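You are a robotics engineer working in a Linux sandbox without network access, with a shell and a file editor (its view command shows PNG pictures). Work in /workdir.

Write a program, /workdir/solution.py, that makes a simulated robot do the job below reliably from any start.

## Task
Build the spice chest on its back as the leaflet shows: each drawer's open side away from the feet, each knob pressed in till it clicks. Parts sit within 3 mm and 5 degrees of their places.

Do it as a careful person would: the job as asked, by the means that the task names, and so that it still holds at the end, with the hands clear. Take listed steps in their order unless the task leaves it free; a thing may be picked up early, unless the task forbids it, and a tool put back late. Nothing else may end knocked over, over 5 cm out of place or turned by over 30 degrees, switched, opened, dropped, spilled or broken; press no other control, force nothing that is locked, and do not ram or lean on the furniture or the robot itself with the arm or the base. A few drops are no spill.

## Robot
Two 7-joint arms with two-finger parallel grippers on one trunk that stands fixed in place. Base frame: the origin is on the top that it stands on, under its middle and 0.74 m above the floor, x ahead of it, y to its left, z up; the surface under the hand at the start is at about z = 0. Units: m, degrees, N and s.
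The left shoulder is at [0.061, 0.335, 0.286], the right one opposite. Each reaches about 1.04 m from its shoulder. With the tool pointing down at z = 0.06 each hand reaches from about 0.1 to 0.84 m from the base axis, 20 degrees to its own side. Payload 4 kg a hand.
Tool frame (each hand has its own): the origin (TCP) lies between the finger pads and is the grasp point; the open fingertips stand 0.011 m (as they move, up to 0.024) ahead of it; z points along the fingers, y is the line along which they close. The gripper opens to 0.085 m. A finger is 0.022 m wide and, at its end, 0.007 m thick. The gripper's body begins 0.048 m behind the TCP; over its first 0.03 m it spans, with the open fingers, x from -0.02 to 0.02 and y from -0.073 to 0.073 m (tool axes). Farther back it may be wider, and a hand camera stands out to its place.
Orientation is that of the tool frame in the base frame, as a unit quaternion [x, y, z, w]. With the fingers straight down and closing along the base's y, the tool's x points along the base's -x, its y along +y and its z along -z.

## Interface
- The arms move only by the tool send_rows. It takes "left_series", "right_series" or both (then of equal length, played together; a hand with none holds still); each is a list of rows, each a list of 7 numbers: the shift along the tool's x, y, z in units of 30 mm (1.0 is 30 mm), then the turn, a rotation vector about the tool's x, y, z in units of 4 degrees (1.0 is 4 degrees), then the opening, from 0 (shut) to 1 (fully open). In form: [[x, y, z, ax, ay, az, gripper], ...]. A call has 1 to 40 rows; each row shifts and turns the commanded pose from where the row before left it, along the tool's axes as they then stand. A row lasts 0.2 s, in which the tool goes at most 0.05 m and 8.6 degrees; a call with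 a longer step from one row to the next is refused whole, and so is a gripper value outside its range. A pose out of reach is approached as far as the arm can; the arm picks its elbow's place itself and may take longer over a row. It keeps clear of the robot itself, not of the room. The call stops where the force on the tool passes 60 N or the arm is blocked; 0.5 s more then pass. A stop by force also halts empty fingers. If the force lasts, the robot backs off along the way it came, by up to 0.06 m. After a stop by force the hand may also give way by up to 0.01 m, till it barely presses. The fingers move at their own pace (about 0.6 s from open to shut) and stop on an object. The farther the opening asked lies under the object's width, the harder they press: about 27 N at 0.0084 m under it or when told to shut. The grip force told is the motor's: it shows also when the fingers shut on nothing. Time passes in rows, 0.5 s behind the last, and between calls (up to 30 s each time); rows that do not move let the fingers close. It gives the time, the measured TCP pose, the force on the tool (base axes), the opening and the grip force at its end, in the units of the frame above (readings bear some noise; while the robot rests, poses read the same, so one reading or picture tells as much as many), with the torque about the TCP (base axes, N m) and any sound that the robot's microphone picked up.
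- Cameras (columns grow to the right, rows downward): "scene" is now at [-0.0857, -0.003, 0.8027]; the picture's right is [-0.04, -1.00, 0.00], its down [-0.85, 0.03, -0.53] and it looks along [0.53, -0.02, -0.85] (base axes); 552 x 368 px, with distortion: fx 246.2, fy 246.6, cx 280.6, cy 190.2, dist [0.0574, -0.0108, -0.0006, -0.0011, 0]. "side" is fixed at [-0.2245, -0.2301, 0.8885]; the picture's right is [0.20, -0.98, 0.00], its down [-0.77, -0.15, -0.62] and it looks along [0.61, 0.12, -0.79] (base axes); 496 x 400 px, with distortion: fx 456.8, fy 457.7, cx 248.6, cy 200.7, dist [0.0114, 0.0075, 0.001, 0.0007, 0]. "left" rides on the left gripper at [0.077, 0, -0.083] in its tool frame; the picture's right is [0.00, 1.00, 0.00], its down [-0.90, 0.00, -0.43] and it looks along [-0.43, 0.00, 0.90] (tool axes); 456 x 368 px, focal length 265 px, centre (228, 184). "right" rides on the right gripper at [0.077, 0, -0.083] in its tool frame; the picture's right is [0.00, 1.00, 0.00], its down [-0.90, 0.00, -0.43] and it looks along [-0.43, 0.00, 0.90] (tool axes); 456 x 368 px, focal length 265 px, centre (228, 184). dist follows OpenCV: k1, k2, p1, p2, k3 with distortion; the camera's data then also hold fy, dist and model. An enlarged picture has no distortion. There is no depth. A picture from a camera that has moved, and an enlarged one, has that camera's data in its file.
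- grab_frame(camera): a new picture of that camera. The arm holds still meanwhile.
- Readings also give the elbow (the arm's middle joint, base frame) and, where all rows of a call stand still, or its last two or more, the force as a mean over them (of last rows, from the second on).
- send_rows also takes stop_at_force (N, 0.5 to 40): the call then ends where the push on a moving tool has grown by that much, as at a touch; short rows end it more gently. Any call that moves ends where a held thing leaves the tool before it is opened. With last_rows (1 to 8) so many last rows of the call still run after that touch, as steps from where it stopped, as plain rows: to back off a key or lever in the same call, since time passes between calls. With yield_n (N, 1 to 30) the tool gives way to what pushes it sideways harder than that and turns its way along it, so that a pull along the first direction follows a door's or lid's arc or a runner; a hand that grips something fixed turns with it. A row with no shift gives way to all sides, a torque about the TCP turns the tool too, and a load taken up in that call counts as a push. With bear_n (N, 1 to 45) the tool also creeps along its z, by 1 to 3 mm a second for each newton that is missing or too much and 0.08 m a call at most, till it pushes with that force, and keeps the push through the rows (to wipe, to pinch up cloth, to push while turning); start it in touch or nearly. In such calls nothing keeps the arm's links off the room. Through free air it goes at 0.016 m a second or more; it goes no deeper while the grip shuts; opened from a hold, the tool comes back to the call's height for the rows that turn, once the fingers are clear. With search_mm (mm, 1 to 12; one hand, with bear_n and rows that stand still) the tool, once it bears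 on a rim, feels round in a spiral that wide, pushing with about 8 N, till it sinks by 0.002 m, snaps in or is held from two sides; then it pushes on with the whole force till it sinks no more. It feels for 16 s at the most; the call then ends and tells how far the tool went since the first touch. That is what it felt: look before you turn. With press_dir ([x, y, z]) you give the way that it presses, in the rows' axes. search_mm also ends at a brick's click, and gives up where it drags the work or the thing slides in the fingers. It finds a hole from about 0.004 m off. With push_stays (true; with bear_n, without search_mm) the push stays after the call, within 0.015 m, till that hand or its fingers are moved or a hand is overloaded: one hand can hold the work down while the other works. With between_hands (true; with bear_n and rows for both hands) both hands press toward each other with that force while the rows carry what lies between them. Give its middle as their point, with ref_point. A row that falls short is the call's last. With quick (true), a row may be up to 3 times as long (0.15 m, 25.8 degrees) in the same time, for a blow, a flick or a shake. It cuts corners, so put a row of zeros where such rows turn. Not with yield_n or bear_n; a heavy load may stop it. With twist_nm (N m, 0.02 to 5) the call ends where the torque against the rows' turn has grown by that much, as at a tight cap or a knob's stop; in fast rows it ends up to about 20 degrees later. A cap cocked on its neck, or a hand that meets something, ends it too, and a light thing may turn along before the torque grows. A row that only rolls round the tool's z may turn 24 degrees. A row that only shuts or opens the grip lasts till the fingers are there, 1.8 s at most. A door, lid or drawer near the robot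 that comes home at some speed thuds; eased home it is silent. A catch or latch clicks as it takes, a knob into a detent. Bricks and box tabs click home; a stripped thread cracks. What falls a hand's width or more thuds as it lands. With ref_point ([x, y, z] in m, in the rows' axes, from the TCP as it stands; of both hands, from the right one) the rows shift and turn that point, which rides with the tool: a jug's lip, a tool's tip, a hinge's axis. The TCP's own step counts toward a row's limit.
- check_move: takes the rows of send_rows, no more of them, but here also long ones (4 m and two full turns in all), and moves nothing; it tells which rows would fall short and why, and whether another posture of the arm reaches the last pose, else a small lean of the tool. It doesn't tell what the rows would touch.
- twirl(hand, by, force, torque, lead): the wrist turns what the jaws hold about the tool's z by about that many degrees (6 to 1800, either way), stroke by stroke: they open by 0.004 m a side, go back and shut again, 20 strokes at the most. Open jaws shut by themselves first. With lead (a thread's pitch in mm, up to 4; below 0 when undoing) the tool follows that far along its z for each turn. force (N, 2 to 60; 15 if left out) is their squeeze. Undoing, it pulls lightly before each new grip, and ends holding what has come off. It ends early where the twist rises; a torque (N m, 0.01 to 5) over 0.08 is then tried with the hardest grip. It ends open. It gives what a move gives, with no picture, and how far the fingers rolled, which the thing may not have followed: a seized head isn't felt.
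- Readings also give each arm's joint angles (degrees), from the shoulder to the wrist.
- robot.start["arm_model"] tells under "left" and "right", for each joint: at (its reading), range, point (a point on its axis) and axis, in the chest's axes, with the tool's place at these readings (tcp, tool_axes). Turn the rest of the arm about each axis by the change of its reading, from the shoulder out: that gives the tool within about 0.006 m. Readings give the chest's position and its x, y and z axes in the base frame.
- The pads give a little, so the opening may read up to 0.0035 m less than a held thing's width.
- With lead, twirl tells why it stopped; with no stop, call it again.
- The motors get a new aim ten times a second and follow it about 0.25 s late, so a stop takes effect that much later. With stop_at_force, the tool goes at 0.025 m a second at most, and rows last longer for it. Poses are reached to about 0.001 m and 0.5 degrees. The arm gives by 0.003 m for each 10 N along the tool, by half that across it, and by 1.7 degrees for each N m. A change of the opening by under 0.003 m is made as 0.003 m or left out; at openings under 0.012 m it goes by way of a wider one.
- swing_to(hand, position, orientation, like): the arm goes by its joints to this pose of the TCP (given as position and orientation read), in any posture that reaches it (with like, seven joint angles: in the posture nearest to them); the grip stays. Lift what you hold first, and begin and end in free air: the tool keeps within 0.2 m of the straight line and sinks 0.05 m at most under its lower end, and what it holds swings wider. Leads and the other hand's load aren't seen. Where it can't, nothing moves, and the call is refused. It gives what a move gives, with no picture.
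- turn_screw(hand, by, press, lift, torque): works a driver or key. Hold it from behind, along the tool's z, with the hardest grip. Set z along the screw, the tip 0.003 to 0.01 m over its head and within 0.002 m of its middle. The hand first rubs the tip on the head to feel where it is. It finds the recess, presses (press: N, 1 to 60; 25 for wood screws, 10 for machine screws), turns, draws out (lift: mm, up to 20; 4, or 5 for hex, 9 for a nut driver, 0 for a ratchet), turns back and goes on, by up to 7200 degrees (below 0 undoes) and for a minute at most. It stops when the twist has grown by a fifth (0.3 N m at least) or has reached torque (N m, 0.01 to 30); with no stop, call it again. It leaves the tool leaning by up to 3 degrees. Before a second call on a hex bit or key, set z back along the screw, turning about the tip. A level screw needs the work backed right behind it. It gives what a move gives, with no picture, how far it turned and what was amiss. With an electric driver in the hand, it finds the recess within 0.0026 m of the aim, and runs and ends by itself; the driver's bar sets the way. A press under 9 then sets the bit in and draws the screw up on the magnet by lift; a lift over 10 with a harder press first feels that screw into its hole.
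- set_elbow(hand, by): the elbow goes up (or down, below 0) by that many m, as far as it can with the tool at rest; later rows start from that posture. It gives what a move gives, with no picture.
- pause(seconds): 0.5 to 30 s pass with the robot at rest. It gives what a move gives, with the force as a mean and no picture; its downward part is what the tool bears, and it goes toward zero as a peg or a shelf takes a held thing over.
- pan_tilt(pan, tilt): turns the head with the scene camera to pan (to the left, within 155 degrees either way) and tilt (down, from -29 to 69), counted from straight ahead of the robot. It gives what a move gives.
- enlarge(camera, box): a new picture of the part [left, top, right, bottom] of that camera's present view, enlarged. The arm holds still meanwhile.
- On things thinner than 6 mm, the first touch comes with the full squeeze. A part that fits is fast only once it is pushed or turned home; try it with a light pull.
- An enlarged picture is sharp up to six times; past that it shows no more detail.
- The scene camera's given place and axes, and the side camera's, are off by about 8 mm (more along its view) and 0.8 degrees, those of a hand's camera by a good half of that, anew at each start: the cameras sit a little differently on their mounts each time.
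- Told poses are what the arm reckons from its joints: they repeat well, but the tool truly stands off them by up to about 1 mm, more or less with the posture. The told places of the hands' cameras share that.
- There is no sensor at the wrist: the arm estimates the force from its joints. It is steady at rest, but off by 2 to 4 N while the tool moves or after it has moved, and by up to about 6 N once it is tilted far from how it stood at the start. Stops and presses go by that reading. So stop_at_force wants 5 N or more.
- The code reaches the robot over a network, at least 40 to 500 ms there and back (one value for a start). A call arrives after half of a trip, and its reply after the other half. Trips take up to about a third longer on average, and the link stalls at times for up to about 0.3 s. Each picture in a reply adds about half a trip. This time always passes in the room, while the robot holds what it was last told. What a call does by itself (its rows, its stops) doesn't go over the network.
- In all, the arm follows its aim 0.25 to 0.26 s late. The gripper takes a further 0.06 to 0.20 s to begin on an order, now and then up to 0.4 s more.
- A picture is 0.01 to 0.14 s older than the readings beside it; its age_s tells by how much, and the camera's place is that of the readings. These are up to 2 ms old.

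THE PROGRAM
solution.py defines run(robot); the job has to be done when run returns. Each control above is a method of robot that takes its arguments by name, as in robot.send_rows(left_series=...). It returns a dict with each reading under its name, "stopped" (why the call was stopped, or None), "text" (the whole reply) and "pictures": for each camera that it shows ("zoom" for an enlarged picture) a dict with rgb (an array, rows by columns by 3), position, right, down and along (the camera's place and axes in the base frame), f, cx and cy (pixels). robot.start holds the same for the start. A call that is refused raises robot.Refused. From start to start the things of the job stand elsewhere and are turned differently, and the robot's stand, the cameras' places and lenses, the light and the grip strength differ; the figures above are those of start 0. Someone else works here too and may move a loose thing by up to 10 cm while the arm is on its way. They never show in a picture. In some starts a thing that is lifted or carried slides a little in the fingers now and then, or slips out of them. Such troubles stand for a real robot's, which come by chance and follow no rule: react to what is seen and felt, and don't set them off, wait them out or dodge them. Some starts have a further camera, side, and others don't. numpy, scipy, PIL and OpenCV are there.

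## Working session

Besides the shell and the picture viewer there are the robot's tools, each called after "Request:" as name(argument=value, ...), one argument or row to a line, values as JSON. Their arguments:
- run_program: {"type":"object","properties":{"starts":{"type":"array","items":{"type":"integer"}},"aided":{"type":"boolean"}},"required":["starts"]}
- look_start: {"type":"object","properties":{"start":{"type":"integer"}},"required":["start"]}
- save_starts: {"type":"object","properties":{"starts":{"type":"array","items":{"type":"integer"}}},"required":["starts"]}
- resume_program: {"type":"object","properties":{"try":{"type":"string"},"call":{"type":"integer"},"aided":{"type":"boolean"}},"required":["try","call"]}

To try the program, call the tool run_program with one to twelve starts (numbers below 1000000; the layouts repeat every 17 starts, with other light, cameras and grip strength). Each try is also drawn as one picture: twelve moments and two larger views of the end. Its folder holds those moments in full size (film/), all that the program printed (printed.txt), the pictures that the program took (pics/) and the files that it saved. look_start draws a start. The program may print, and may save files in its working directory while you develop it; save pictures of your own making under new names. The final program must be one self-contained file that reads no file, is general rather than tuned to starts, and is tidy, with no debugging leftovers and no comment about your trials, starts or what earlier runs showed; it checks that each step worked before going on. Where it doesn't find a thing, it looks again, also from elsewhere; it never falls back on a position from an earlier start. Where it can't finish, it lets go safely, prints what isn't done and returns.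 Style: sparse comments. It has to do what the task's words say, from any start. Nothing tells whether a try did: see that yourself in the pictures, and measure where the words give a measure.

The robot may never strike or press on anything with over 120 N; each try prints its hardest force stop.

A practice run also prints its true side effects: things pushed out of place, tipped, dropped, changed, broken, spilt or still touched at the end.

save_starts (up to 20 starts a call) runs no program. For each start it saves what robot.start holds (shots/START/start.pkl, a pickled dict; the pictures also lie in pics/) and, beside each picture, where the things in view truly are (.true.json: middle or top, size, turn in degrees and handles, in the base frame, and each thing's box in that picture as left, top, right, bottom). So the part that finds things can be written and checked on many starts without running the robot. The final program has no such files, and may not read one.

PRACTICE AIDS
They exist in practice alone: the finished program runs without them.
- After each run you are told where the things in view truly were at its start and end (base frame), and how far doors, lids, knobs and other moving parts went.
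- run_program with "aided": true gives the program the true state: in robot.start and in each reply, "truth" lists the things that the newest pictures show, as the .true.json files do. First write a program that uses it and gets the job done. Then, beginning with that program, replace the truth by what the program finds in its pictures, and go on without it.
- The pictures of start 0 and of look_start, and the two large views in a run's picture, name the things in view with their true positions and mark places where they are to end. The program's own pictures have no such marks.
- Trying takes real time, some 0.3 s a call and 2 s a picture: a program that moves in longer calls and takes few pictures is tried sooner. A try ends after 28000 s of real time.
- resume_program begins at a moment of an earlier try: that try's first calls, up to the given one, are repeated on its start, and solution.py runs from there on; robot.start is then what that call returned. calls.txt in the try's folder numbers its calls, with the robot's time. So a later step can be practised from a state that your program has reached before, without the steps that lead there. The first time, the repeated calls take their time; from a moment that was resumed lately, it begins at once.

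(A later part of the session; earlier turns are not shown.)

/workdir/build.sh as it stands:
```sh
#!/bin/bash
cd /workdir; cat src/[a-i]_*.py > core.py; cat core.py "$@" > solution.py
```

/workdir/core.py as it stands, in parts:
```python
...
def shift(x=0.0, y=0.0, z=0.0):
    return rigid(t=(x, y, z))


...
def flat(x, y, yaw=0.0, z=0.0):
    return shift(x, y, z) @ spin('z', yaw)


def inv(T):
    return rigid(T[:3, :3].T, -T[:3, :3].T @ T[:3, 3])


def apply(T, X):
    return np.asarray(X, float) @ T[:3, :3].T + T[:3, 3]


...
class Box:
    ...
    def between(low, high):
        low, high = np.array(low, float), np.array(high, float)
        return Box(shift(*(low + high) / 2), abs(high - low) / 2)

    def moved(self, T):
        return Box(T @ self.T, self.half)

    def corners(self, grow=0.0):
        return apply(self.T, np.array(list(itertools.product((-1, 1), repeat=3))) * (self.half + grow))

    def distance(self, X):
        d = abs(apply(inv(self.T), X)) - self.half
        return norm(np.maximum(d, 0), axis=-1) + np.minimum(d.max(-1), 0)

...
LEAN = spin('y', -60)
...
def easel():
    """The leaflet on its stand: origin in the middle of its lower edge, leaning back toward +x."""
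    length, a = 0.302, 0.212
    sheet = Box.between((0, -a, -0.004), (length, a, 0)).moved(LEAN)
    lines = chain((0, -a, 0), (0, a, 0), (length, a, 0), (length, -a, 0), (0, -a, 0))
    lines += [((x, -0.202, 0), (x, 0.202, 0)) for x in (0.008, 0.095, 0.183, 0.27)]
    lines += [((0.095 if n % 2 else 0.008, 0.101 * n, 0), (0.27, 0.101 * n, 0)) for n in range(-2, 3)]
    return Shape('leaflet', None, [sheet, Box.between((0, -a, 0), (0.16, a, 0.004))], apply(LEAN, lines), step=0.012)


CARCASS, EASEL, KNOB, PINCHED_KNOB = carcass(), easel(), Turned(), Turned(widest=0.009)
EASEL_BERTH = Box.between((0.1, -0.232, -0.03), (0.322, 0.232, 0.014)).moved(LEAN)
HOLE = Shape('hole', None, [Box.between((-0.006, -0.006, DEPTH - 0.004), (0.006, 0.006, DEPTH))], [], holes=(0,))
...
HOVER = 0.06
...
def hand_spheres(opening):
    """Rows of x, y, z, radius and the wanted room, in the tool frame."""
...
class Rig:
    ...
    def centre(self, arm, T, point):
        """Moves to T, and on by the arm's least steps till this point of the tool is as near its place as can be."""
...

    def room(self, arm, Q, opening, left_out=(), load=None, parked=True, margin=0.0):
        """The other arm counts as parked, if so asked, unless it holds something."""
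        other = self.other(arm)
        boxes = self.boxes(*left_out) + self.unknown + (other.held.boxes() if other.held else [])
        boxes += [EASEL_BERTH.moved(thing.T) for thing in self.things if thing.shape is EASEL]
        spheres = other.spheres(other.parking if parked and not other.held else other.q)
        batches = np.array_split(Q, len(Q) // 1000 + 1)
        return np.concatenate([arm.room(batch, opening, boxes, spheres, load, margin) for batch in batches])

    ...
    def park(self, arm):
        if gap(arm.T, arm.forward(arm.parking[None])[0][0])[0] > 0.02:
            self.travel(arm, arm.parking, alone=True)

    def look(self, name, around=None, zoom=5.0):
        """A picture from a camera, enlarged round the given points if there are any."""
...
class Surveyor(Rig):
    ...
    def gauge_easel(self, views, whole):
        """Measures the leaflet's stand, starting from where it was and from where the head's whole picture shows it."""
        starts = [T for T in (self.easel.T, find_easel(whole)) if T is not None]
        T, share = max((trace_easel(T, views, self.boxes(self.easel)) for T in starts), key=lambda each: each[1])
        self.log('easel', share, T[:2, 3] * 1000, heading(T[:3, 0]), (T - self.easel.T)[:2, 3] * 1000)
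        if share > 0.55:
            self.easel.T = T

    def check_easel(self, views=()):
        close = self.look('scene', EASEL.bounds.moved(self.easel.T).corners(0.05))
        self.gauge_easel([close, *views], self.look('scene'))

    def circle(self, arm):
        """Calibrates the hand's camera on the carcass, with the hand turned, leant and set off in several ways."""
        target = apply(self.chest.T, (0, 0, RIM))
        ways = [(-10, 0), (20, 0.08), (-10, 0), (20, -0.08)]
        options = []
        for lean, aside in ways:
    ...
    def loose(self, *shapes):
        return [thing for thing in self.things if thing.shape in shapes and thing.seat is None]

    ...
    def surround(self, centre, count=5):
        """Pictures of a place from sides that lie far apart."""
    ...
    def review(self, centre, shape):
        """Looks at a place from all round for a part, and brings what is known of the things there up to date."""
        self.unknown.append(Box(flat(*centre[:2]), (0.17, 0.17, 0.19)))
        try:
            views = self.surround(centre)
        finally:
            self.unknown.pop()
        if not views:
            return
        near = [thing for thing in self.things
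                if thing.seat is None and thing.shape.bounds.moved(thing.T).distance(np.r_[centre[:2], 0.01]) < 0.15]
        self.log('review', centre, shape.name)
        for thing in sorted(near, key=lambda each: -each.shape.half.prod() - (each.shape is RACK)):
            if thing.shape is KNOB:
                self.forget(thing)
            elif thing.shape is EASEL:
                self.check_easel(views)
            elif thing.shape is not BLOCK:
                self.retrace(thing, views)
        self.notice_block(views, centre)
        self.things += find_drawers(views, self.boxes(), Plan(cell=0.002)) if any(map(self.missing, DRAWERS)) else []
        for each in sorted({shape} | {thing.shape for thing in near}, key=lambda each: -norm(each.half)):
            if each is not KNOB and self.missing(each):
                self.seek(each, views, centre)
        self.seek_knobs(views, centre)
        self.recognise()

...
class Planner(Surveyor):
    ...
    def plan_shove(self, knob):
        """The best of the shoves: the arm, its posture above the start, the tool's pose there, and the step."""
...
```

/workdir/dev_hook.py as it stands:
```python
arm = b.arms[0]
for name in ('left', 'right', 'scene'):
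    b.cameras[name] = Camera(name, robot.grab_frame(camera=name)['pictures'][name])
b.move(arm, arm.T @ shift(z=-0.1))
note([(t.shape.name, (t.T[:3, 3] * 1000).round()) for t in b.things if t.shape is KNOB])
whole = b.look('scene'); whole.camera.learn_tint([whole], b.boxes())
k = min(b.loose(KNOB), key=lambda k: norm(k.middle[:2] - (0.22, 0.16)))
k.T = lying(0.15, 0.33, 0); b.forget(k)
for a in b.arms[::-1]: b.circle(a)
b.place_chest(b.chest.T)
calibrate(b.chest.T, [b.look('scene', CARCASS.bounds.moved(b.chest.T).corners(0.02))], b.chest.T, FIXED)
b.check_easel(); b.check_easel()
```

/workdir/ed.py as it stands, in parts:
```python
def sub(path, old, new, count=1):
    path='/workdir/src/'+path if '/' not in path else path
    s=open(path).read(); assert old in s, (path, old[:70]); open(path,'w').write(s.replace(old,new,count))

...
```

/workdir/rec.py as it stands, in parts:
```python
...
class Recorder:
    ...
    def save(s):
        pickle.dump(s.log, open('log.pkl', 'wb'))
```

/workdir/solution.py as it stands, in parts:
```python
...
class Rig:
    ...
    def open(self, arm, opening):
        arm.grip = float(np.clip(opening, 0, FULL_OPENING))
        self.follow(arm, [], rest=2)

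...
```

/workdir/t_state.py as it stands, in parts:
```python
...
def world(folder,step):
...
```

```bash
cd /workdir && cp -r src src_052 && cat > /tmp/e.py <<'E'
from ed import *
sub('b_shapes.py',"Box.between((0, -a, 0), (0.16, a, 0.004))","Box.between((0, -a, 0), (0.19, a, 0.004))")
sub('b_shapes.py',"EASEL_BERTH = Box.between((0.1, -0.232, -0.03), (0.322, 0.232, 0.014)).moved(LEAN)",
"EASEL_BERTHS = [Box.between((0.1, -0.232, -0.03), (0.322, 0.232, 0.014)).moved(LEAN),\n                Box.between((0.09, -0.222, 0), (0.2, 0.222, 0.15))]")
sub('e_rig.py',"[EASEL_BERTH.moved(thing.T) for thing in self.things if thing.shape is EASEL]","[box.moved(thing.T) for thing in self.things if thing.shape is EASEL for box in EASEL_BERTHS]")
sub('e_rig.py','''    def room(self, arm, Q, opening, left_out''','''    @contextlib.contextmanager
    def shunning(self, box):
        """Keeps the arms out of the box meanwhile."""
        self.unknown.append(box)
        try:
            yield
        finally:
            self.unknown.pop()

    def room(self, arm, Q, opening, left_out''')
sub('g_survey.py','''        self.unknown.append(Box(flat(*centre[:2]), (0.17, 0.17, 0.19)))
        try:
            views = self.surround(centre)
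        finally:
            self.unknown.pop()
''','''        with self.shunning(Box(flat(*centre[:2]), (0.17, 0.17, 0.19))):
            views = self.surround(centre)
''')
sub('g_survey.py','''            self.easel.T = T

    def check_easel(self, views=()):
        close = self.look('scene', EASEL.bounds.moved(self.easel.T).corners(0.05))
        self.gauge_easel([close, *views], self.look('scene'))
''','''            self.easel.T = T
        return share > 0.55

    def check_easel(self, views=()):
        """Measures the stand anew; where it does not show well, once more with the arms out of the way."""
        bounds = EASEL.bounds.moved(self.easel.T)
        if not self.gauge_easel([self.look('scene', bounds.corners(0.05)), *views], self.look('scene')):
            with self.shunning(Box(bounds.T, bounds.half + (0.06, 0.06, 0))), contextlib.suppress(Trouble):
                self.park(self.busy)
            self.gauge_easel([self.look('scene', bounds.corners(0.12)), *views], self.look('scene'))
''')
E
PYTHONPATH=. python3 /tmp/e.py && cat src/[a-i]_*.py > core.py && cat > t_tmp.py <<'E'
from t_state import *
m,s=world('053_start500004',14)
k=[t for t in s.loose(KNOB)]
t0=time.time()
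arm,q,T,step=s.plan_shove(k[0]); print(time.time()-t0)
print(arm and arm.name,arm and arm.caution,np.degrees(q),T,step)
stages = [(0, HOVER), (0, HOVER / 2), (0, 0), (0.25, 0), (0.5, 0), (0.75, 0), (1, 0), (1, HOVER)]
path=[shift(*step * share) @ T @ shift(z=-back) for share, back in stages]
hand=hand_spheres(0)
for P in path:
    X=apply(inv(s.easel.T)@P,hand[:,:3])
    d=[ (b.distance(X)-hand[:,3]) for b in EASEL.boxes+EASEL_BERTHS]
    print([(float(round(x.min(),3)),int(x.argmin())) for x in d])
E
OPENBLAS_NUM_THREADS=1 python3 t_tmp.py; cat t_feas3.py | head -40
```

```text
31.712002515792847
left 1.0 [ 82.87  55.69   0.   121.65  13.31  63.72 -72.11] [[ 0.93 -0.35  0.1   0.14]
 [-0.25 -0.42  0.87  0.29]
 [-0.26 -0.84 -0.48  0.03]
 [ 0.    0.    0.    1.  ]] [0.01 0.04 0.  ]
[(0.074, 16), (0.086, 3), (0.07, 20), (0.093, 16)]
[(0.072, 22), (0.077, 16), (0.056, 23), (0.074, 16)]
[(0.051, 34), (0.052, 34), (0.042, 24), (0.06, 16)]
[(0.042, 34), (0.045, 34), (0.036, 25), (0.056, 16)]
[(0.034, 34), (0.039, 34), (0.03, 25), (0.052, 16)]
[(0.025, 34), (0.034, 34), (0.026, 25), (0.05, 16)]
[(0.016, 34), (0.031, 34), (0.023, 25), (0.046, 25)]
[(0.064, 22), (0.076, 3), (0.043, 23), (0.061, 16)]
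from t_state import *
import os
def solve(s):
    out=[]; n=0
    while s.loose(KNOB):
        ks=sorted(s.loose(KNOB),key=lambda k:norm(k.middle-s.chest.middle)); way=None
        for k in ks:
            way=s.plan(k,alike(KNOB,s.chest.T@SEATS[11][1]))
            if way: break
        if not way:
            for k in ks:
                arm,q,T,step=s.plan_shove(k)
                if arm: break
            n+=1
            if not arm or n>4: out.append(f'FAIL{(k.middle[:2]*1000).round()}'); break
            out.append(f'SHOVE{(k.middle[:2]*1000).round()}{(step[:2]*1000).round()}c{arm.caution}z{T[:3,2]}'); k.T=shift(*step)@k.T; continue
        out.append(f"{way.grip.cost:.1f}/{way.arm.caution}"+'S'*(way.stopover is not None)); s.things.remove(k)
    return out
if __name__=='__main__':
  for folder in sys.argv[1:]:
    try: m,s=world(folder,9)
    except Exception as e: print(folder,'skip',e); continue
    t0=time.time(); print(folder,*solve(s),round(time.time()-t0),flush=True)
```

```bash
cd /workdir && ./build.sh tail_dev.py; cat dev_resume; (OPENBLAS_NUM_THREADS=1 nohup python3 t_feas3.py $(cat /tmp/lay.txt) > /tmp/feas.txt 2>&1 &)
```

```text
041_start68 12
```

Request:
resume_program(
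  try="043_start500004",
  call=783,
)

```text
start 500004: the program ran to its end; ended at 2421 s after 301 calls; force stops 0; side effects: none; picture: runs/054_start500004/film.png
truly, at the start (base frame, m): spice chest carcass middle [0.444, 0.035, 0.047], turned 84.0 degrees; single groove shelf middle [0.176, 0.049, 0.046], turned 5.0 degrees; double groove shelf middle [0.172, 0.091, 0.046], turned 5.0 degrees; wide divider middle [0.135, 0.003, 0.046], turned 5.0 degrees; narrow divider middle [0.225, 0.012, 0.046], turned 5.0 degrees; long drawer box middle [0.807, 0.195, 0.04], turned -110.0 degrees; deep drawer box middle [0.681, -0.026, 0.04], turned 61.0 degrees; deep drawer box middle [0.819, -0.051, 0.04], turned 167.0 degrees; shallow drawer box middle [0.641, 0.07, 0.04], turned -178.0 degrees; shallow drawer box middle [0.655, -0.161, 0.04], turned -10.0 degrees; turned walnut knob middle [0.327, -0.124, 0.008], turned -148.0 degrees; turned walnut knob middle [0.136, -0.179, 0.008], turned -98.0 degrees; turned walnut knob middle [0.404, -0.197, 0.008], turned -27.0 degrees; turned walnut knob middle [0.286, -0.066, 0.008], turned -134.0 degrees; turned walnut knob middle [0.222, 0.157, 0.008], turned -122.0 degrees; turned walnut knob middle [0.096, -0.159, 0.008], turned -6.0 degrees
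truly, at the end (base frame, m): spice chest carcass middle [0.443, 0.036, 0.047], turned 84.0 degrees; single groove shelf middle [0.457, 0.034, 0.046], turned 84.0 degrees; double groove shelf middle [0.405, 0.04, 0.046], turned 84.0 degrees; wide divider middle [0.431, 0.037, 0.046], turned -6.0 degrees; narrow divider middle [0.383, 0.042, 0.046], turned -6.0 degrees; long drawer box middle [0.486, 0.031, 0.046], turned 84.0 degrees; deep drawer box middle [0.426, -0.006, 0.046], turned 84.0 degrees; deep drawer box middle [0.435, 0.08, 0.046], turned 84.0 degrees; shallow drawer box middle [0.379, -0.002, 0.046], turned 84.0 degrees; shallow drawer box middle [0.388, 0.085, 0.046], turned 84.0 degrees; turned walnut knob middle [0.482, -0.012, 0.093], turned -96.0 degrees; turned walnut knob middle [0.435, 0.08, 0.093], turned 68.0 degrees; turned walnut knob middle [0.426, -0.006, 0.093], turned -6.0 degrees; turned walnut knob middle [0.491, 0.075, 0.093], turned -5.0 degrees; turned walnut knob middle [0.388, 0.085, 0.093], turned 9.0 degrees; turned walnut knob middle [0.379, -0.002, 0.093], turned -81.0 degrees
Setback: a knob slipped out of the left hand
clock 2421.1 calls 841 pictures 57 MB 193
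```

```bash
cd /workdir && grep -n "shove\|easel\|TROUBLE\|beside\|plan\|review" runs/054_start500004/log.txt | cut -c1-200; cat /tmp/feas.txt
```

```text
2:[605 1831s] easel 0.8728 [433.63 238.6 ] 90.1968 [  7.4  -12.07]
3:[607 1831s] easel 0.8673 [434.11 238.8 ] 90.2444 [0.48 0.2 ]
5:[628 1899s] review [0.16 0.33 0.01] knob
6:[630 1899s] easel 0.7015 [428.91 236.43] 90.6956 [-5.2  -2.37]
9:[630 1899s] plan knob left 4.0 1.0 stopover 
14:[644 1955s] TROUBLE a knob slipped out of the left hand
15:[667 2003s] review [ 0.33 -0.22  0.17] knob
25:[667 2003s] plan knob right 0.35 1.0  
41:[698 2077s] plan knob right 4.6667 1.0 stopover 
46:[713 2112s] plan knob left 0.4 1.0  
62:[749 2188s] shove left 1.0 [143.73 334.84  15.75] [10.35 38.64  0.  ]
64:[755 2230s] beside [ 0.47 -0.11  0.06]
65:[778 2277s] review [0.15 0.37 0.02] knob
66:[780 2277s] easel 0.6521 [428.78 237.51] 90.5442 [-0.13  1.08]
69:[780 2277s] plan knob left 7.2333 1.0 stopover 
74:[802 2345s] plan knob left 0.4 1.0  
76:[809 2364s] plan knob left 0.0 1.0  
049_start500021 5.0/1.0S 4.0/1.0S 0.8/1.0 4.0/1.0S 4.0/1.0S 4.7/1.0S 18
049_start500022 5.3/1.0S 6.0/1.0S 0.3/1.0 0.0/1.0 0.4/1.0 0.0/1.0 14
049_start500023 4.7/1.0S 4.0/1.0S 0.8/1.0 5.3/1.0S 4.7/1.0S 6.4/1.0S 24
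039_start54 8.3/1.0S 5.3/1.0S 4.0/1.0S 0.0/1.0 0.0/1.0 0.3/1.0 22
041_start72 6.5/0.5S 4.0/1.0S 0.0/1.0 0.0/1.0 0.0/1.0 0.0/1.0 20
039_start56 6.5/1.0S 0.8/1.0 4.7/1.0S 2.1/1.0 0.4/1.0 12
039_start57 0.0/1.0 0.4/1.0 0.3/1.0 6.5/1.0S 0.0/1.0 9.7/0.5S 18
039_start58 4.0/1.0S 4.0/1.0S 0.0/1.0 6.0/1.0S 6.9/1.0S 0.0/1.0 20
039_start59 5.3/1.0S 5.5/1.0S 0.8/1.0 0.0/1.0 6.7/1.0S 0.0/1.0 14
041_start77 4.0/1.0S 0.4/1.0 6.9/1.0S 0.8/1.0 4.0/1.0S 0.4/1.0 19
049_start500014 5.0/1.0S 6.4/1.0S 6.9/1.0S 0.3/1.0 0.4/1.0 6.4/1.0S 24
049_start500015 0.8/1.0 6.9/0.15S 0.0/1.0 0.8/1.0 2.1/1.0 SHOVE[ 158. -158.][ -0. -65.]c1.0z[ 0.26 -0.   -0.97] 5.3/1.0S 66
049_start500016 0.4/1.0 6.0/1.0S 4.0/1.0S 4.0/1.0S 0.0/1.0 0.0/1.0 15
049_start500017 5.9/1.0S 5.9/0.5S 4.0/1.0S 2.1/1.0 6.4/1.0S 0.0/1.0 24
049_start500018 7.2/1.0S 6.9/1.0S 4.0/1.0S 2.1/1.0 0.0/1.0 4.7/1.0S 24
049_start500019 4.0/1.0S 5.3/1.0S 0.8/1.0 5.3/1.0S 5.3/1.0S 0.4/1.0 25
049_start500020 5.5/1.0S 4.0/1.0S 0.8/1.0 6.9/1.0S 0.8/1.0 4.7/1.0S 19
```

```bash
cd /workdir && rm -f dev_hook.py && python3 final.py && cp solution.py final_055.py && rm -rf src_055 && cp -r src src_055 && wc solution.py && grep -n "log(\|#dev\|pickle\|open(" solution.py | grep -v "self.open(\|def open" ; grep -n "#" solution.py; head -30 solution.py; tail -40 solution.py
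```

```text
2609 lines; longest 125
  2608  17110 138765 solution.py
630:        light = np.log(self.image + 4)
1441:    dark = cv2.morphologyEx(np.log(view.image[..., :2].sum(2) + 8), cv2.MORPH_BLACKHAT, np.ones((pixels, pixels)))
30:# ---------------------------------------------------------------- poses
140:# ---------------------------------------------------------------- the kit
141:# A part's frame: origin under its middle, x along it, y toward its open or grooved side.
323:# The leaflet's steps: each part and its place in the carcass, whose feet lie toward -y.
369:# ---------------------------------------------------------------- the arms
533:# ---------------------------------------------------------------- pictures
804:# ---------------------------------------------------------------- moving and looking
1111:# ---------------------------------------------------------------- telling the parts
1307:# ---------------------------------------------------------------- searching for a part that may lie in any way
1520:# ---------------------------------------------------------------- finding the kit
1843:# ---------------------------------------------------------------- choosing how to take a part
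2171:# ---------------------------------------------------------------- handling a part
2353:# ---------------------------------------------------------------- building
"""Builds the spice chest: shelves, dividers, drawers and knobs, in the leaflet's order."""
import collections
import contextlib
import functools
import itertools

import cv2
import numpy as np
from scipy.spatial.transform import Rotation

norm = np.linalg.norm


class Trouble(Exception):
    """A step did not work out."""


class NoWay(Trouble):
    """An arm did not get where it should."""


class Knock(Trouble):
    """An arm met something on its way."""


class NotFound(Trouble):
    """A part was looked for everywhere."""


# ---------------------------------------------------------------- poses
                while self.doubted:
                    self.review(self.doubted.pop().middle, shape)
                self.hunt(shape, lambda: self.loose(shape) and not (self.lost and self.missing(shape)))
                self.advance(shape, seat)
            except (Trouble, ValueError, cv2.error) as trouble:
                print('Setback:', trouble)
                troubles += [trouble] * (4 if isinstance(trouble, (NotFound, Knock)) else 1)
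                self.withdraw()
                if isinstance(trouble, Knock):
                    self.check_easel()
                    self.doubted.append(self.chest)
        if not self.filled(shape, seat):
            raise Trouble(f'a {shape.name} is not in its place' + ''.join(f': {last}' for last in troubles[-1:]))

    def prepare(self):
        for arm in self.arms:
            self.move(arm, raised(arm.T, max(0.36 - arm.T[2, 3], 0)))
        for _ in range(2):
            with contextlib.suppress(Trouble):
                return self.take_stock()
        self.take_stock()

    def retire(self):
        self.withdraw()
        for arm in self.arms:
            with contextlib.suppress(Trouble):
                self.park(arm)


def run(robot):
    builder = Builder(robot)
    try:
        builder.prepare()
        for shape, seat in STEPS:
            builder.install(shape, seat)
    except Exception as error:
        print('Stopped:', error)
    builder.retire()
    left = [shape.name for shape, seat in STEPS if not builder.filled(shape, seat)]
    print('Not fitted: ' + ', '.join(left) if left else 'The spice chest is built.')
```

Request:
run_program(
  starts=[500050,500051,500052,500053,500054,500055,500056,500057,500058,500059],
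)

```text
start 500050: the program ran to its end; ended at 1367 s after 655 calls; force stops 0; side effects: none; picture: runs/055_start500050/film.png
truly, at the start (base frame, m): spice chest carcass middle [0.152, 0.15, 0.047], turned -87.0 degrees; single groove shelf middle [0.318, 0.431, 0.046], turned -87.0 degrees; double groove shelf middle [0.36, 0.433, 0.046], turned -87.0 degrees; wide divider middle [0.274, 0.474, 0.046], turned -87.0 degrees; narrow divider middle [0.278, 0.384, 0.046], turned -87.0 degrees; long drawer box middle [0.216, -0.071, 0.04], turned -173.0 degrees; deep drawer box middle [0.368, 0.182, 0.04], turned -29.0 degrees; deep drawer box middle [0.488, -0.248, 0.04], turned -90.0 degrees; shallow drawer box middle [0.377, -0.092, 0.04], turned 151.0 degrees; shallow drawer box middle [0.397, 0.02, 0.04], turned 91.0 degrees; turned walnut knob middle [0.143, 0.368, 0.008], turned 178.0 degrees; turned walnut knob middle [0.427, 0.386, 0.008], turned -106.0 degrees; turned walnut knob middle [0.14, 0.319, 0.008], turned 134.0 degrees; turned walnut knob middle [0.44, 0.263, 0.008], turned 93.0 degrees; turned walnut knob middle [0.406, 0.341, 0.008], turned 149.0 degrees; shelf rack middle [0.318, 0.431, 0.01], turned -87.0 degrees
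truly, at the end (base frame, m): spice chest carcass middle [0.152, 0.15, 0.047], turned -87.0 degrees; single groove shelf middle [0.139, 0.149, 0.046], turned -87.0 degrees; double groove shelf middle [0.191, 0.151, 0.046], turned -87.0 degrees; wide divider middle [0.165, 0.15, 0.046], turned -177.0 degrees; narrow divider middle [0.213, 0.153, 0.046], turned -177.0 degrees; long drawer box middle [0.109, 0.148, 0.046], turned -87.0 degrees; deep drawer box middle [0.163, 0.193, 0.046], turned -87.0 degrees; deep drawer box middle [0.167, 0.106, 0.046], turned -87.0 degrees; shallow drawer box middle [0.215, 0.109, 0.046], turned -88.0 degrees; shallow drawer box middle [0.211, 0.196, 0.046], turned -87.0 degrees; turned walnut knob middle [0.111, 0.104, 0.093], turned 48.0 degrees; turned walnut knob middle [0.215, 0.109, 0.093], turned -70.0 degrees; turned walnut knob middle [0.107, 0.191, 0.093], turned -86.0 degrees; turned walnut knob middle [0.167, 0.106, 0.093], turned -71.0 degrees; turned walnut knob middle [0.163, 0.193, 0.093], turned -72.0 degrees; turned walnut knob middle [0.211, 0.196, 0.093], turned 3.0 degrees
The spice chest is built.

start 500051: the program ran to its end; ended at 1615 s after 644 calls; force stops 0; side effects: none; picture: runs/055_start500051/film.png
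truly, at the start (base frame, m): spice chest carcass middle [0.279, 0.119, 0.047], turned -91.0 degrees; single groove shelf middle [0.335, 0.4, 0.046], turned -89.0 degrees; double groove shelf middle [0.377, 0.4, 0.046], turned -89.0 degrees; wide divider middle [0.293, 0.444, 0.046], turned -89.0 degrees; narrow divider middle [0.294, 0.354, 0.046], turned -89.0 degrees; long drawer box middle [0.275, -0.247, 0.04], turned -59.0 degrees; deep drawer box middle [0.234, -0.044, 0.04], turned 40.0 degrees; deep drawer box middle [0.478, -0.261, 0.04], turned -16.0 degrees; shallow drawer box middle [0.443, -0.06, 0.04], turned 83.0 degrees; shallow drawer box middle [0.444, 0.056, 0.04], turned -58.0 degrees; turned walnut knob middle [0.444, 0.262, 0.008], turned -55.0 degrees; turned walnut knob middle [0.143, 0.234, 0.008], turned 70.0 degrees; turned walnut knob middle [0.152, 0.518, 0.008], turned -143.0 degrees; turned walnut knob middle [0.377, 0.262, 0.008], turned -61.0 degrees; turned walnut knob middle [0.453, 0.394, 0.008], turned -74.0 degrees; turned walnut knob middle [0.243, 0.482, 0.009], turned -125.0 degrees
truly, at the end (base frame, m): spice chest carcass middle [0.28, 0.119, 0.047], turned -90.0 degrees; single groove shelf middle [0.266, 0.119, 0.046], turned -90.0 degrees; double groove shelf middle [0.319, 0.119, 0.046], turned -90.0 degrees; wide divider middle [0.293, 0.119, 0.046], turned 0.0 degrees; narrow divider middle [0.34, 0.119, 0.046], turned -1.0 degrees; long drawer box middle [0.237, 0.119, 0.046], turned -90.0 degrees; deep drawer box middle [0.292, 0.162, 0.046], turned -90.0 degrees; deep drawer box middle [0.293, 0.076, 0.046], turned -90.0 degrees; shallow drawer box middle [0.34, 0.075, 0.046], turned -90.0 degrees;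 shallow drawer box middle [0.341, 0.162, 0.046], turned -90.0 degrees; turned walnut knob middle [0.292, 0.162, 0.093], turned 90.0 degrees; turned walnut knob middle [0.237, 0.162, 0.093], turned 90.0 degrees; turned walnut knob middle [0.34, 0.075, 0.093], turned -60.0 degrees; turned walnut knob middle [0.236, 0.075, 0.093], turned -75.0 degrees; turned walnut knob middle [0.293, 0.076, 0.093], turned -65.0 degrees; turned walnut knob middle [0.341, 0.162, 0.093], turned -45.0 degrees
Setback: a deep drawer slipped out of the right hand
The spice chest is built.

start 500052: the program ran to its end; ended at 1777 s after 741 calls; force stops 0; side effects: none; picture: runs/055_start500052/film.png
truly, at the start (base frame, m): spice chest carcass middle [0.28, 0.235, 0.047], turned -89.0 degrees; single groove shelf middle [0.339, 0.481, 0.046], turned -86.0 degrees; double groove shelf middle [0.381, 0.483, 0.046], turned -86.0 degrees; wide divider middle [0.294, 0.523, 0.046], turned -86.0 degrees; narrow divider middle [0.3, 0.433, 0.046], turned -86.0 degrees; long drawer box middle [0.209, 0.01, 0.04], turned 93.0 degrees; deep drawer box middle [0.301, -0.075, 0.04], turned -44.0 degrees; deep drawer box middle [0.318, -0.219, 0.04], turned 92.0 degrees; shallow drawer box middle [0.456, 0.123, 0.04], turned 54.0 degrees; shallow drawer box middle [0.429, -0.136, 0.04], turned -109.0 degrees; turned walnut knob middle [0.2, 0.386, 0.008], turned -67.0 degrees; turned walnut knob middle [0.127, 0.204, 0.008], turned -59.0 degrees; turned walnut knob middle [0.171, 0.61, 0.008], turned 18.0 degrees; turned walnut knob middle [0.46, 0.389, 0.008], turned 167.0 degrees; turned walnut knob middle [0.075, 0.518, 0.008], turned -179.0 degrees; turned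 walnut knob middle [0.512, 0.316, 0.008], turned 16.0 degrees
truly, at the end (base frame, m): spice chest carcass middle [0.281, 0.234, 0.047], turned -89.0 degrees; single groove shelf middle [0.268, 0.234, 0.046], turned -89.0 degrees; double groove shelf middle [0.319, 0.235, 0.046], turned -89.0 degrees; wide divider middle [0.294, 0.235, 0.046], turned 0.0 degrees; narrow divider middle [0.342, 0.236, 0.046], turned 1.0 degrees; long drawer box middle [0.238, 0.234, 0.046], turned -89.0 degrees; deep drawer box middle [0.293, 0.278, 0.046], turned -89.0 degrees; deep drawer box middle [0.294, 0.191, 0.046], turned -90.0 degrees; shallow drawer box middle [0.341, 0.279, 0.046], turned -89.0 degrees; shallow drawer box middle [0.343, 0.192, 0.046], turned -89.0 degrees; turned walnut knob middle [0.238, 0.278, 0.093], turned -29.0 degrees; turned walnut knob middle [0.239, 0.191, 0.093], turned -59.0 degrees; turned walnut knob middle [0.343, 0.192, 0.093], turned 1.0 degrees; turned walnut knob middle [0.293, 0.278, 0.093], turned -44.0 degrees; turned walnut knob middle [0.341, 0.279, 0.093], turned -31.0 degrees; turned walnut knob middle [0.294, 0.191, 0.093], turned -43.0 degrees
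Setback: a shallow drawer slipped out of the left hand
Setback: a knob slipped out of the left hand
The spice chest is built.

start 500053: the program ran to its end; ended at 1797 s after 822 calls; force stops 0; side effects: none; picture: runs/055_start500053/film.png
truly, at the start (base frame, m): spice chest carcass middle [0.293, 0.227, 0.047], turned -90.0 degrees; single groove shelf middle [0.315, 0.507, 0.046], turned -90.0 degrees; double groove shelf middle [0.357, 0.507, 0.046], turned -90.0 degrees; wide divider middle [0.273, 0.552, 0.046], turned -90.0 degrees; narrow divider middle [0.273, 0.462, 0.046], turned -90.0 degrees; long drawer box middle [0.16, -0.058, 0.04], turned -101.0 degrees; deep drawer box middle [0.343, 0.02, 0.04], turned 113.0 degrees; deep drawer box middle [0.313, -0.089, 0.04], turned 40.0 degrees; shallow drawer box middle [0.468, 0.238, 0.04], turned -159.0 degrees; shallow drawer box middle [0.5, -0.129, 0.04], turned 148.0 degrees; turned walnut knob middle [0.133, 0.417, 0.008], turned 39.0 degrees; turned walnut knob middle [0.493, 0.327, 0.008], turned 17.0 degrees; turned walnut knob middle [0.198, 0.369, 0.008], turned 41.0 degrees; turned walnut knob middle [0.428, 0.444, 0.008], turned -12.0 degrees; turned walnut knob middle [0.193, 0.424, 0.008], turned 168.0 degrees; turned walnut knob middle [0.14, 0.16, 0.008], turned 83.0 degrees
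truly, at the end (base frame, m): spice chest carcass middle [0.294, 0.227, 0.047], turned -90.0 degrees; single groove shelf middle [0.28, 0.227, 0.046], turned -90.0 degrees; double groove shelf middle [0.332, 0.227, 0.046], turned -90.0 degrees; wide divider middle [0.306, 0.227, 0.046], turned -1.0 degrees; narrow divider middle [0.354, 0.226, 0.046], turned 0.0 degrees; long drawer box middle [0.251, 0.227, 0.046], turned -90.0 degrees; deep drawer box middle [0.307, 0.27, 0.046], turned -90.0 degrees; deep drawer box middle [0.306, 0.184, 0.046], turned -91.0 degrees; shallow drawer box middle [0.354, 0.27, 0.046], turned -90.0 degrees; shallow drawer box middle [0.354, 0.183, 0.046], turned -90.0 degrees; turned walnut knob middle [0.354, 0.183, 0.093], turned 119.0 degrees; turned walnut knob middle [0.306, 0.184, 0.093], turned -46.0 degrees; turned walnut knob middle [0.251, 0.271, 0.093], turned -31.0 degrees; turned walnut knob middle [0.354, 0.27, 0.093], turned -45.0 degrees; turned walnut knob middle [0.307, 0.27, 0.093], turned -15.0 degrees; turned walnut knob middle [0.251, 0.184, 0.093], turned -47.0 degrees
Setback: a long drawer slipped out of the right hand
Setback: a shallow drawer slipped out of the left hand
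The spice chest is built.

start 500054: the program ran to its end; ended at 1385 s after 629 calls; force stops 0; side effects: none; picture: runs/055_start500054/film.png
truly, at the start (base frame, m): spice chest carcass middle [0.296, 0.23, 0.047], turned -90.0 degrees; single groove shelf middle [0.355, 0.494, 0.046], turned -93.0 degrees; double groove shelf middle [0.397, 0.492, 0.046], turned -93.0 degrees; wide divider middle [0.316, 0.541, 0.046], turned -93.0 degrees; narrow divider middle [0.311, 0.451, 0.046], turned -93.0 degrees; long drawer box middle [0.235, -0.077, 0.04], turned -105.0 degrees; deep drawer box middle [0.408, 0.061, 0.04], turned 140.0 degrees; deep drawer box middle [0.45, -0.058, 0.04], turned -133.0 degrees; shallow drawer box middle [0.131, 0.07, 0.04], turned 35.0 degrees; shallow drawer box middle [0.361, -0.214, 0.04], turned 80.0 degrees; turned walnut knob middle [0.211, 0.413, 0.008], turned -171.0 degrees; turned walnut knob middle [0.127, 0.487, 0.008], turned 60.0 degrees; turned walnut knob middle [0.451, 0.406, 0.008], turned -177.0 degrees; turned walnut knob middle [0.414, 0.271, 0.008], turned 98.0 degrees; turned walnut knob middle [0.15, 0.224, 0.008], turned -22.0 degrees; turned walnut knob middle [0.416, 0.359, 0.008], turned 149.0 degrees
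truly, at the end (base frame, m): spice chest carcass middle [0.296, 0.23, 0.047], turned -90.0 degrees; single groove shelf middle [0.283, 0.23, 0.046], turned -90.0 degrees; double groove shelf middle [0.335, 0.23, 0.046], turned -90.0 degrees; wide divider middle [0.309, 0.23, 0.046], turned 0.0 degrees; narrow divider middle [0.356, 0.23, 0.046], turned 0.0 degrees; long drawer box middle [0.253, 0.23, 0.046], turned -90.0 degrees; deep drawer box middle [0.309, 0.273, 0.046], turned -90.0 degrees; deep drawer box middle [0.309, 0.187, 0.046], turned -90.0 degrees; shallow drawer box middle [0.357, 0.273, 0.046], turned -90.0 degrees; shallow drawer box middle [0.357, 0.187, 0.046], turned -90.0 degrees; turned walnut knob middle [0.309, 0.187, 0.093], turned -165.0 degrees; turned walnut knob middle [0.357, 0.187, 0.093], turned -30.0 degrees; turned walnut knob middle [0.357, 0.273, 0.093], turned -30.0 degrees; turned walnut knob middle [0.253, 0.186, 0.093], turned -48.0 degrees; turned walnut knob middle [0.253, 0.273, 0.093], turned -29.0 degrees; turned walnut knob middle [0.309, 0.273, 0.093], turned -29.0 degrees
The spice chest is built.

start 500055: the program ran to its end; ended at 1525 s after 736 calls; force stops 0; side effects: none; picture: runs/055_start500055/film.png
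truly, at the start (base frame, m): spice chest carcass middle [0.444, 0.035, 0.047], turned 84.0 degrees; single groove shelf middle [0.176, 0.049, 0.046], turned 5.0 degrees; double groove shelf middle [0.172, 0.091, 0.046], turned 5.0 degrees; wide divider middle [0.135, 0.003, 0.046], turned 5.0 degrees; narrow divider middle [0.225, 0.012, 0.046], turned 5.0 degrees; long drawer box middle [0.807, 0.195, 0.04], turned -110.0 degrees; deep drawer box middle [0.681, -0.026, 0.04], turned 61.0 degrees; deep drawer box middle [0.819, -0.051, 0.04], turned 167.0 degrees; shallow drawer box middle [0.641, 0.07, 0.04], turned -178.0 degrees; shallow drawer box middle [0.655, -0.161, 0.04], turned -10.0 degrees; turned walnut knob middle [0.327, -0.124, 0.008], turned -148.0 degrees; turned walnut knob middle [0.136, -0.179, 0.008], turned -98.0 degrees; turned walnut knob middle [0.404, -0.197, 0.008], turned -27.0 degrees; turned walnut knob middle [0.286, -0.066, 0.008], turned -134.0 degrees; turned walnut knob middle [0.222, 0.157, 0.008], turned -122.0 degrees; turned walnut knob middle [0.096, -0.159, 0.008], turned -6.0 degrees
truly, at the end (base frame, m): spice chest carcass middle [0.444, 0.036, 0.047], turned 84.0 degrees; single groove shelf middle [0.457, 0.034, 0.046], turned 84.0 degrees; double groove shelf middle [0.406, 0.039, 0.046], turned 84.0 degrees; wide divider middle [0.432, 0.036, 0.046], turned -6.0 degrees; narrow divider middle [0.384, 0.042, 0.046], turned -6.0 degrees; long drawer box middle [0.487, 0.031, 0.046], turned 84.0 degrees; deep drawer box middle [0.427, -0.007, 0.046], turned 84.0 degrees; deep drawer box middle [0.435, 0.079, 0.046], turned 84.0 degrees; shallow drawer box middle [0.379, -0.001, 0.046], turned 84.0 degrees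; shallow drawer box middle [0.389, 0.085, 0.046], turned 84.0 degrees; turned walnut knob middle [0.483, -0.012, 0.093], turned -96.0 degrees; turned walnut knob middle [0.379, -0.001, 0.093], turned 10.0 degrees; turned walnut knob middle [0.427, -0.007, 0.093], turned -6.0 degrees; turned walnut knob middle [0.492, 0.074, 0.093], turned -36.0 degrees; turned walnut knob middle [0.435, 0.079, 0.093], turned -36.0 degrees; turned walnut knob middle [0.389, 0.085, 0.093], turned -51.0 degrees
The spice chest is built.

start 500056: the program ran to its end; ended at 1530 s after 708 calls; force stops 0; side effects: none; picture: runs/055_start500056/film.png
truly, at the start (base frame, m): spice chest carcass middle [0.47, -0.004, 0.047], turned 0.0 degrees; single groove shelf middle [0.182, 0.079, 0.046], turned -15.0 degrees; double groove shelf middle [0.193, 0.12, 0.046], turned -15.0 degrees; wide divider middle [0.128, 0.05, 0.046], turned -15.0 degrees; narrow divider middle [0.215, 0.027, 0.046], turned -15.0 degrees; long drawer box middle [0.696, -0.022, 0.04], turned -59.0 degrees; deep drawer box middle [0.851, -0.115, 0.04], turned 149.0 degrees; deep drawer box middle [0.726, -0.234, 0.04], turned -102.0 degrees; shallow drawer box middle [0.431, -0.217, 0.04], turned -96.0 degrees; shallow drawer box middle [0.884, 0.048, 0.04], turned -76.0 degrees; turned walnut knob middle [0.335, 0.092, 0.008], turned -139.0 degrees; turned walnut knob middle [0.362, -0.19, 0.008], turned -152.0 degrees; turned walnut knob middle [0.108, -0.088, 0.008], turned -152.0 degrees; turned walnut knob middle [0.305, -0.065, 0.009], turned 157.0 degrees; turned walnut knob middle [0.32, -0.153, 0.008], turned 38.0 degrees; turned walnut knob middle [0.273, -0.216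, 0.008], turned -130.0 degrees
truly, at the end (base frame, m): spice chest carcass middle [0.47, -0.004, 0.047], turned 0.0 degrees; single groove shelf middle [0.47, -0.018, 0.046], turned 0.0 degrees; double groove shelf middle [0.471, 0.034, 0.046], turned 0.0 degrees; wide divider middle [0.471, 0.008, 0.046], turned -90.0 degrees; narrow divider middle [0.47, 0.056, 0.046], turned -90.0 degrees; long drawer box middle [0.47, -0.048, 0.046], turned 0.0 degrees; deep drawer box middle [0.514, 0.008, 0.046], turned 0.0 degrees; deep drawer box middle [0.428, 0.008, 0.046], turned 0.0 degrees; shallow drawer box middle [0.426, 0.056, 0.046], turned 0.0 degrees; shallow drawer box middle [0.514, 0.056, 0.046], turned 0.0 degrees; turned walnut knob middle [0.428, 0.008, 0.093], turned -60.0 degrees; turned walnut knob middle [0.514, -0.048, 0.093], turned 90.0 degrees; turned walnut knob middle [0.514, 0.056, 0.093], turned 90.0 degrees; turned walnut knob middle [0.427, -0.048, 0.093], turned -60.0 degrees; turned walnut knob middle [0.514, 0.008, 0.093], turned -40.0 degrees; turned walnut knob middle [0.426, 0.056, 0.093], turned -4.0 degrees
Setback: a knob slipped out of the right hand
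The spice chest is built.

start 500057: the program ran to its end; ended at 1398 s after 684 calls; force stops 0; side effects: none; picture: runs/055_start500057/film.png
truly, at the start (base frame, m): spice chest carcass middle [0.207, 0.16, 0.047], turned 7.0 degrees; single groove shelf middle [0.435, 0.497, 0.046], turned -82.0 degrees; double groove shelf middle [0.477, 0.502, 0.046], turned -82.0 degrees; wide divider middle [0.387, 0.536, 0.046], turned -82.0 degrees; narrow divider middle [0.399, 0.447, 0.046], turned -82.0 degrees; long drawer box middle [0.175, -0.058, 0.04], turned -104.0 degrees; deep drawer box middle [0.41, 0.113, 0.04], turned 93.0 degrees; deep drawer box middle [0.288, -0.04, 0.04], turned -69.0 degrees; shallow drawer box middle [0.438, -0.05, 0.04], turned 11.0 degrees; shallow drawer box middle [0.375, -0.21, 0.04], turned -78.0 degrees; turned walnut knob middle [0.157, 0.543, 0.008], turned 94.0 degrees; turned walnut knob middle [0.239, 0.361, 0.008], turned -5.0 degrees; turned walnut knob middle [0.385, 0.303, 0.008], turned -56.0 degrees; turned walnut knob middle [0.105, 0.511, 0.008], turned 74.0 degrees; turned walnut knob middle [0.122, 0.423, 0.008], turned -37.0 degrees; turned walnut knob middle [0.377, 0.357, 0.008], turned 131.0 degrees
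truly, at the end (base frame, m): spice chest carcass middle [0.207, 0.16, 0.047], turned 7.0 degrees; single groove shelf middle [0.208, 0.146, 0.046], turned 7.0 degrees; double groove shelf middle [0.203, 0.198, 0.046], turned 7.0 degrees; wide divider middle [0.205, 0.172, 0.046], turned -83.0 degrees; narrow divider middle [0.2, 0.22, 0.046], turned -83.0 degrees; long drawer box middle [0.213, 0.117, 0.046], turned 7.0 degrees; deep drawer box middle [0.249, 0.177, 0.046], turned 7.0 degrees; deep drawer box middle [0.162, 0.167, 0.046], turned 7.0 degrees; shallow drawer box middle [0.157, 0.215, 0.046], turned 7.0 degrees; shallow drawer box middle [0.243, 0.225, 0.046], turned 7.0 degrees; turned walnut knob middle [0.243, 0.225, 0.093], turned -8.0 degrees; turned walnut knob middle [0.169, 0.112, 0.093], turned 67.0 degrees; turned walnut knob middle [0.256, 0.122, 0.093], turned -69.0 degrees; turned walnut knob middle [0.157, 0.215, 0.093], turned 7.0 degrees; turned walnut knob middle [0.162, 0.167, 0.093], turned -68.0 degrees; turned walnut knob middle [0.249, 0.177, 0.093], turned -53.0 degrees
The spice chest is built.

start 500058: the program ran to its end; ended at 1346 s after 651 calls; force stops 0; side effects: none; picture: runs/055_start500058/film.png
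truly, at the start (base frame, m): spice chest carcass middle [0.274, 0.23, 0.047], turned -81.0 degrees; single groove shelf middle [0.399, 0.493, 0.046], turned -88.0 degrees; double groove shelf middle [0.441, 0.495, 0.046], turned -88.0 degrees; wide divider middle [0.355, 0.537, 0.046], turned -88.0 degrees; narrow divider middle [0.359, 0.447, 0.046], turned -88.0 degrees; long drawer box middle [0.17, -0.063, 0.04], turned 67.0 degrees; deep drawer box middle [0.47, 0.196, 0.04], turned -33.0 degrees; deep drawer box middle [0.288, -0.186, 0.04], turned 142.0 degrees; shallow drawer box middle [0.366, -0.01, 0.04], turned -45.0 degrees; shallow drawer box middle [0.473, -0.078, 0.04], turned 26.0 degrees; turned walnut knob middle [0.133, 0.541, 0.008], turned 136.0 degrees; turned walnut knob middle [0.184, 0.597, 0.008], turned -83.0 degrees; turned walnut knob middle [0.205, 0.392, 0.008], turned 132.0 degrees; turned walnut knob middle [0.306, 0.627, 0.008], turned 25.0 degrees; turned walnut knob middle [0.457, 0.368, 0.008], turned -27.0 degrees; turned walnut knob middle [0.126, 0.238, 0.008], turned -109.0 degrees
truly, at the end (base frame, m): spice chest carcass middle [0.275, 0.23, 0.047], turned -81.0 degrees; single groove shelf middle [0.262, 0.228, 0.046], turned -81.0 degrees; double groove shelf middle [0.313, 0.236, 0.046], turned -81.0 degrees; wide divider middle [0.287, 0.232, 0.046], turned 9.0 degrees; narrow divider middle [0.334, 0.239, 0.046], turned 9.0 degrees; long drawer box middle [0.232, 0.223, 0.046], turned -81.0 degrees; deep drawer box middle [0.281, 0.275, 0.046], turned -81.0 degrees; deep drawer box middle [0.294, 0.189, 0.046], turned -81.0 degrees; shallow drawer box middle [0.328, 0.282, 0.046], turned -81.0 degrees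; shallow drawer box middle [0.341, 0.196, 0.046], turned -81.0 degrees; turned walnut knob middle [0.294, 0.189, 0.093], turned -51.0 degrees; turned walnut knob middle [0.328, 0.282, 0.093], turned -21.0 degrees; turned walnut knob middle [0.239, 0.18, 0.093], turned -20.0 degrees; turned walnut knob middle [0.341, 0.196, 0.093], turned -5.0 degrees; turned walnut knob middle [0.281, 0.275, 0.093], turned -36.0 degrees; turned walnut knob middle [0.226, 0.266, 0.093], turned -66.0 degrees
The spice chest is built.

start 500059: the program ran to its end; ended at 1238 s after 603 calls; force stops 0; side effects: none; picture: runs/055_start500059/film.png
truly, at the start (base frame, m): spice chest carcass middle [0.296, 0.23, 0.047], turned -90.0 degrees; single groove shelf middle [0.321, 0.496, 0.046], turned -92.0 degrees; double groove shelf middle [0.363, 0.494, 0.046], turned -92.0 degrees; wide divider middle [0.281, 0.542, 0.046], turned -92.0 degrees; narrow divider middle [0.277, 0.453, 0.046], turned -92.0 degrees; long drawer box middle [0.135, 0.012, 0.04], turned -72.0 degrees; deep drawer box middle [0.296, 0.003, 0.04], turned -23.0 degrees; deep drawer box middle [0.51, 0.034, 0.04], turned 14.0 degrees; shallow drawer box middle [0.444, 0.18, 0.04], turned -111.0 degrees; shallow drawer box middle [0.522, -0.121, 0.04], turned 31.0 degrees; turned walnut knob middle [0.187, 0.632, 0.008], turned -50.0 degrees; turned walnut knob middle [0.437, 0.445, 0.008], turned 98.0 degrees; turned walnut knob middle [0.176, 0.312, 0.008], turned -45.0 degrees; turned walnut knob middle [0.094, 0.397, 0.008], turned -158.0 degrees; turned walnut knob middle [0.124, 0.511, 0.008], turned 171.0 degrees; turned walnut knob middle [0.121, 0.593, 0.008], turned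 121.0 degrees
truly, at the end (base frame, m): spice chest carcass middle [0.296, 0.23, 0.047], turned -90.0 degrees; single groove shelf middle [0.283, 0.23, 0.046], turned -90.0 degrees; double groove shelf middle [0.335, 0.23, 0.046], turned -90.0 degrees; wide divider middle [0.308, 0.23, 0.046], turned 0.0 degrees; narrow divider middle [0.357, 0.23, 0.046], turned 0.0 degrees; long drawer box middle [0.253, 0.23, 0.046], turned -90.0 degrees; deep drawer box middle [0.309, 0.273, 0.046], turned -90.0 degrees; deep drawer box middle [0.309, 0.187, 0.046], turned -90.0 degrees; shallow drawer box middle [0.357, 0.273, 0.046], turned -90.0 degrees; shallow drawer box middle [0.357, 0.186, 0.046], turned -90.0 degrees; turned walnut knob middle [0.357, 0.273, 0.093], turned -30.0 degrees; turned walnut knob middle [0.309, 0.273, 0.093], turned -44.0 degrees; turned walnut knob middle [0.253, 0.273, 0.093], turned 0.0 degrees; turned walnut knob middle [0.253, 0.186, 0.093], turned -45.0 degrees; turned walnut knob middle [0.309, 0.187, 0.093], turned -45.0 degrees; turned walnut knob middle [0.357, 0.186, 0.093], turned -44.0 degrees
The spice chest is built.
```

```bash
cd /workdir && python3 - <<'E'
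from PIL import Image, ImageDraw
import glob
fs=sorted(glob.glob('runs/055_start*/film'))
W=Image.new('RGB',(4*400,3*300))
for i,f in enumerate(fs):
    im=Image.open(sorted(glob.glob(f+'/*.png'))[-1]).convert('RGB'); w,h=im.size
    im=im.crop((int(w*.2),int(h*.25),int(w*.72),int(h*.85))).resize((400,300),Image.LANCZOS)
    ImageDraw.Draw(im).text((3,3),f[14:20],fill=(255,255,0)); W.paste(im,(i%4*400,i//4*300))
W.save('/tmp/m.png')
E
cmp solution.py final_055.py && echo same
```

```text
same
```

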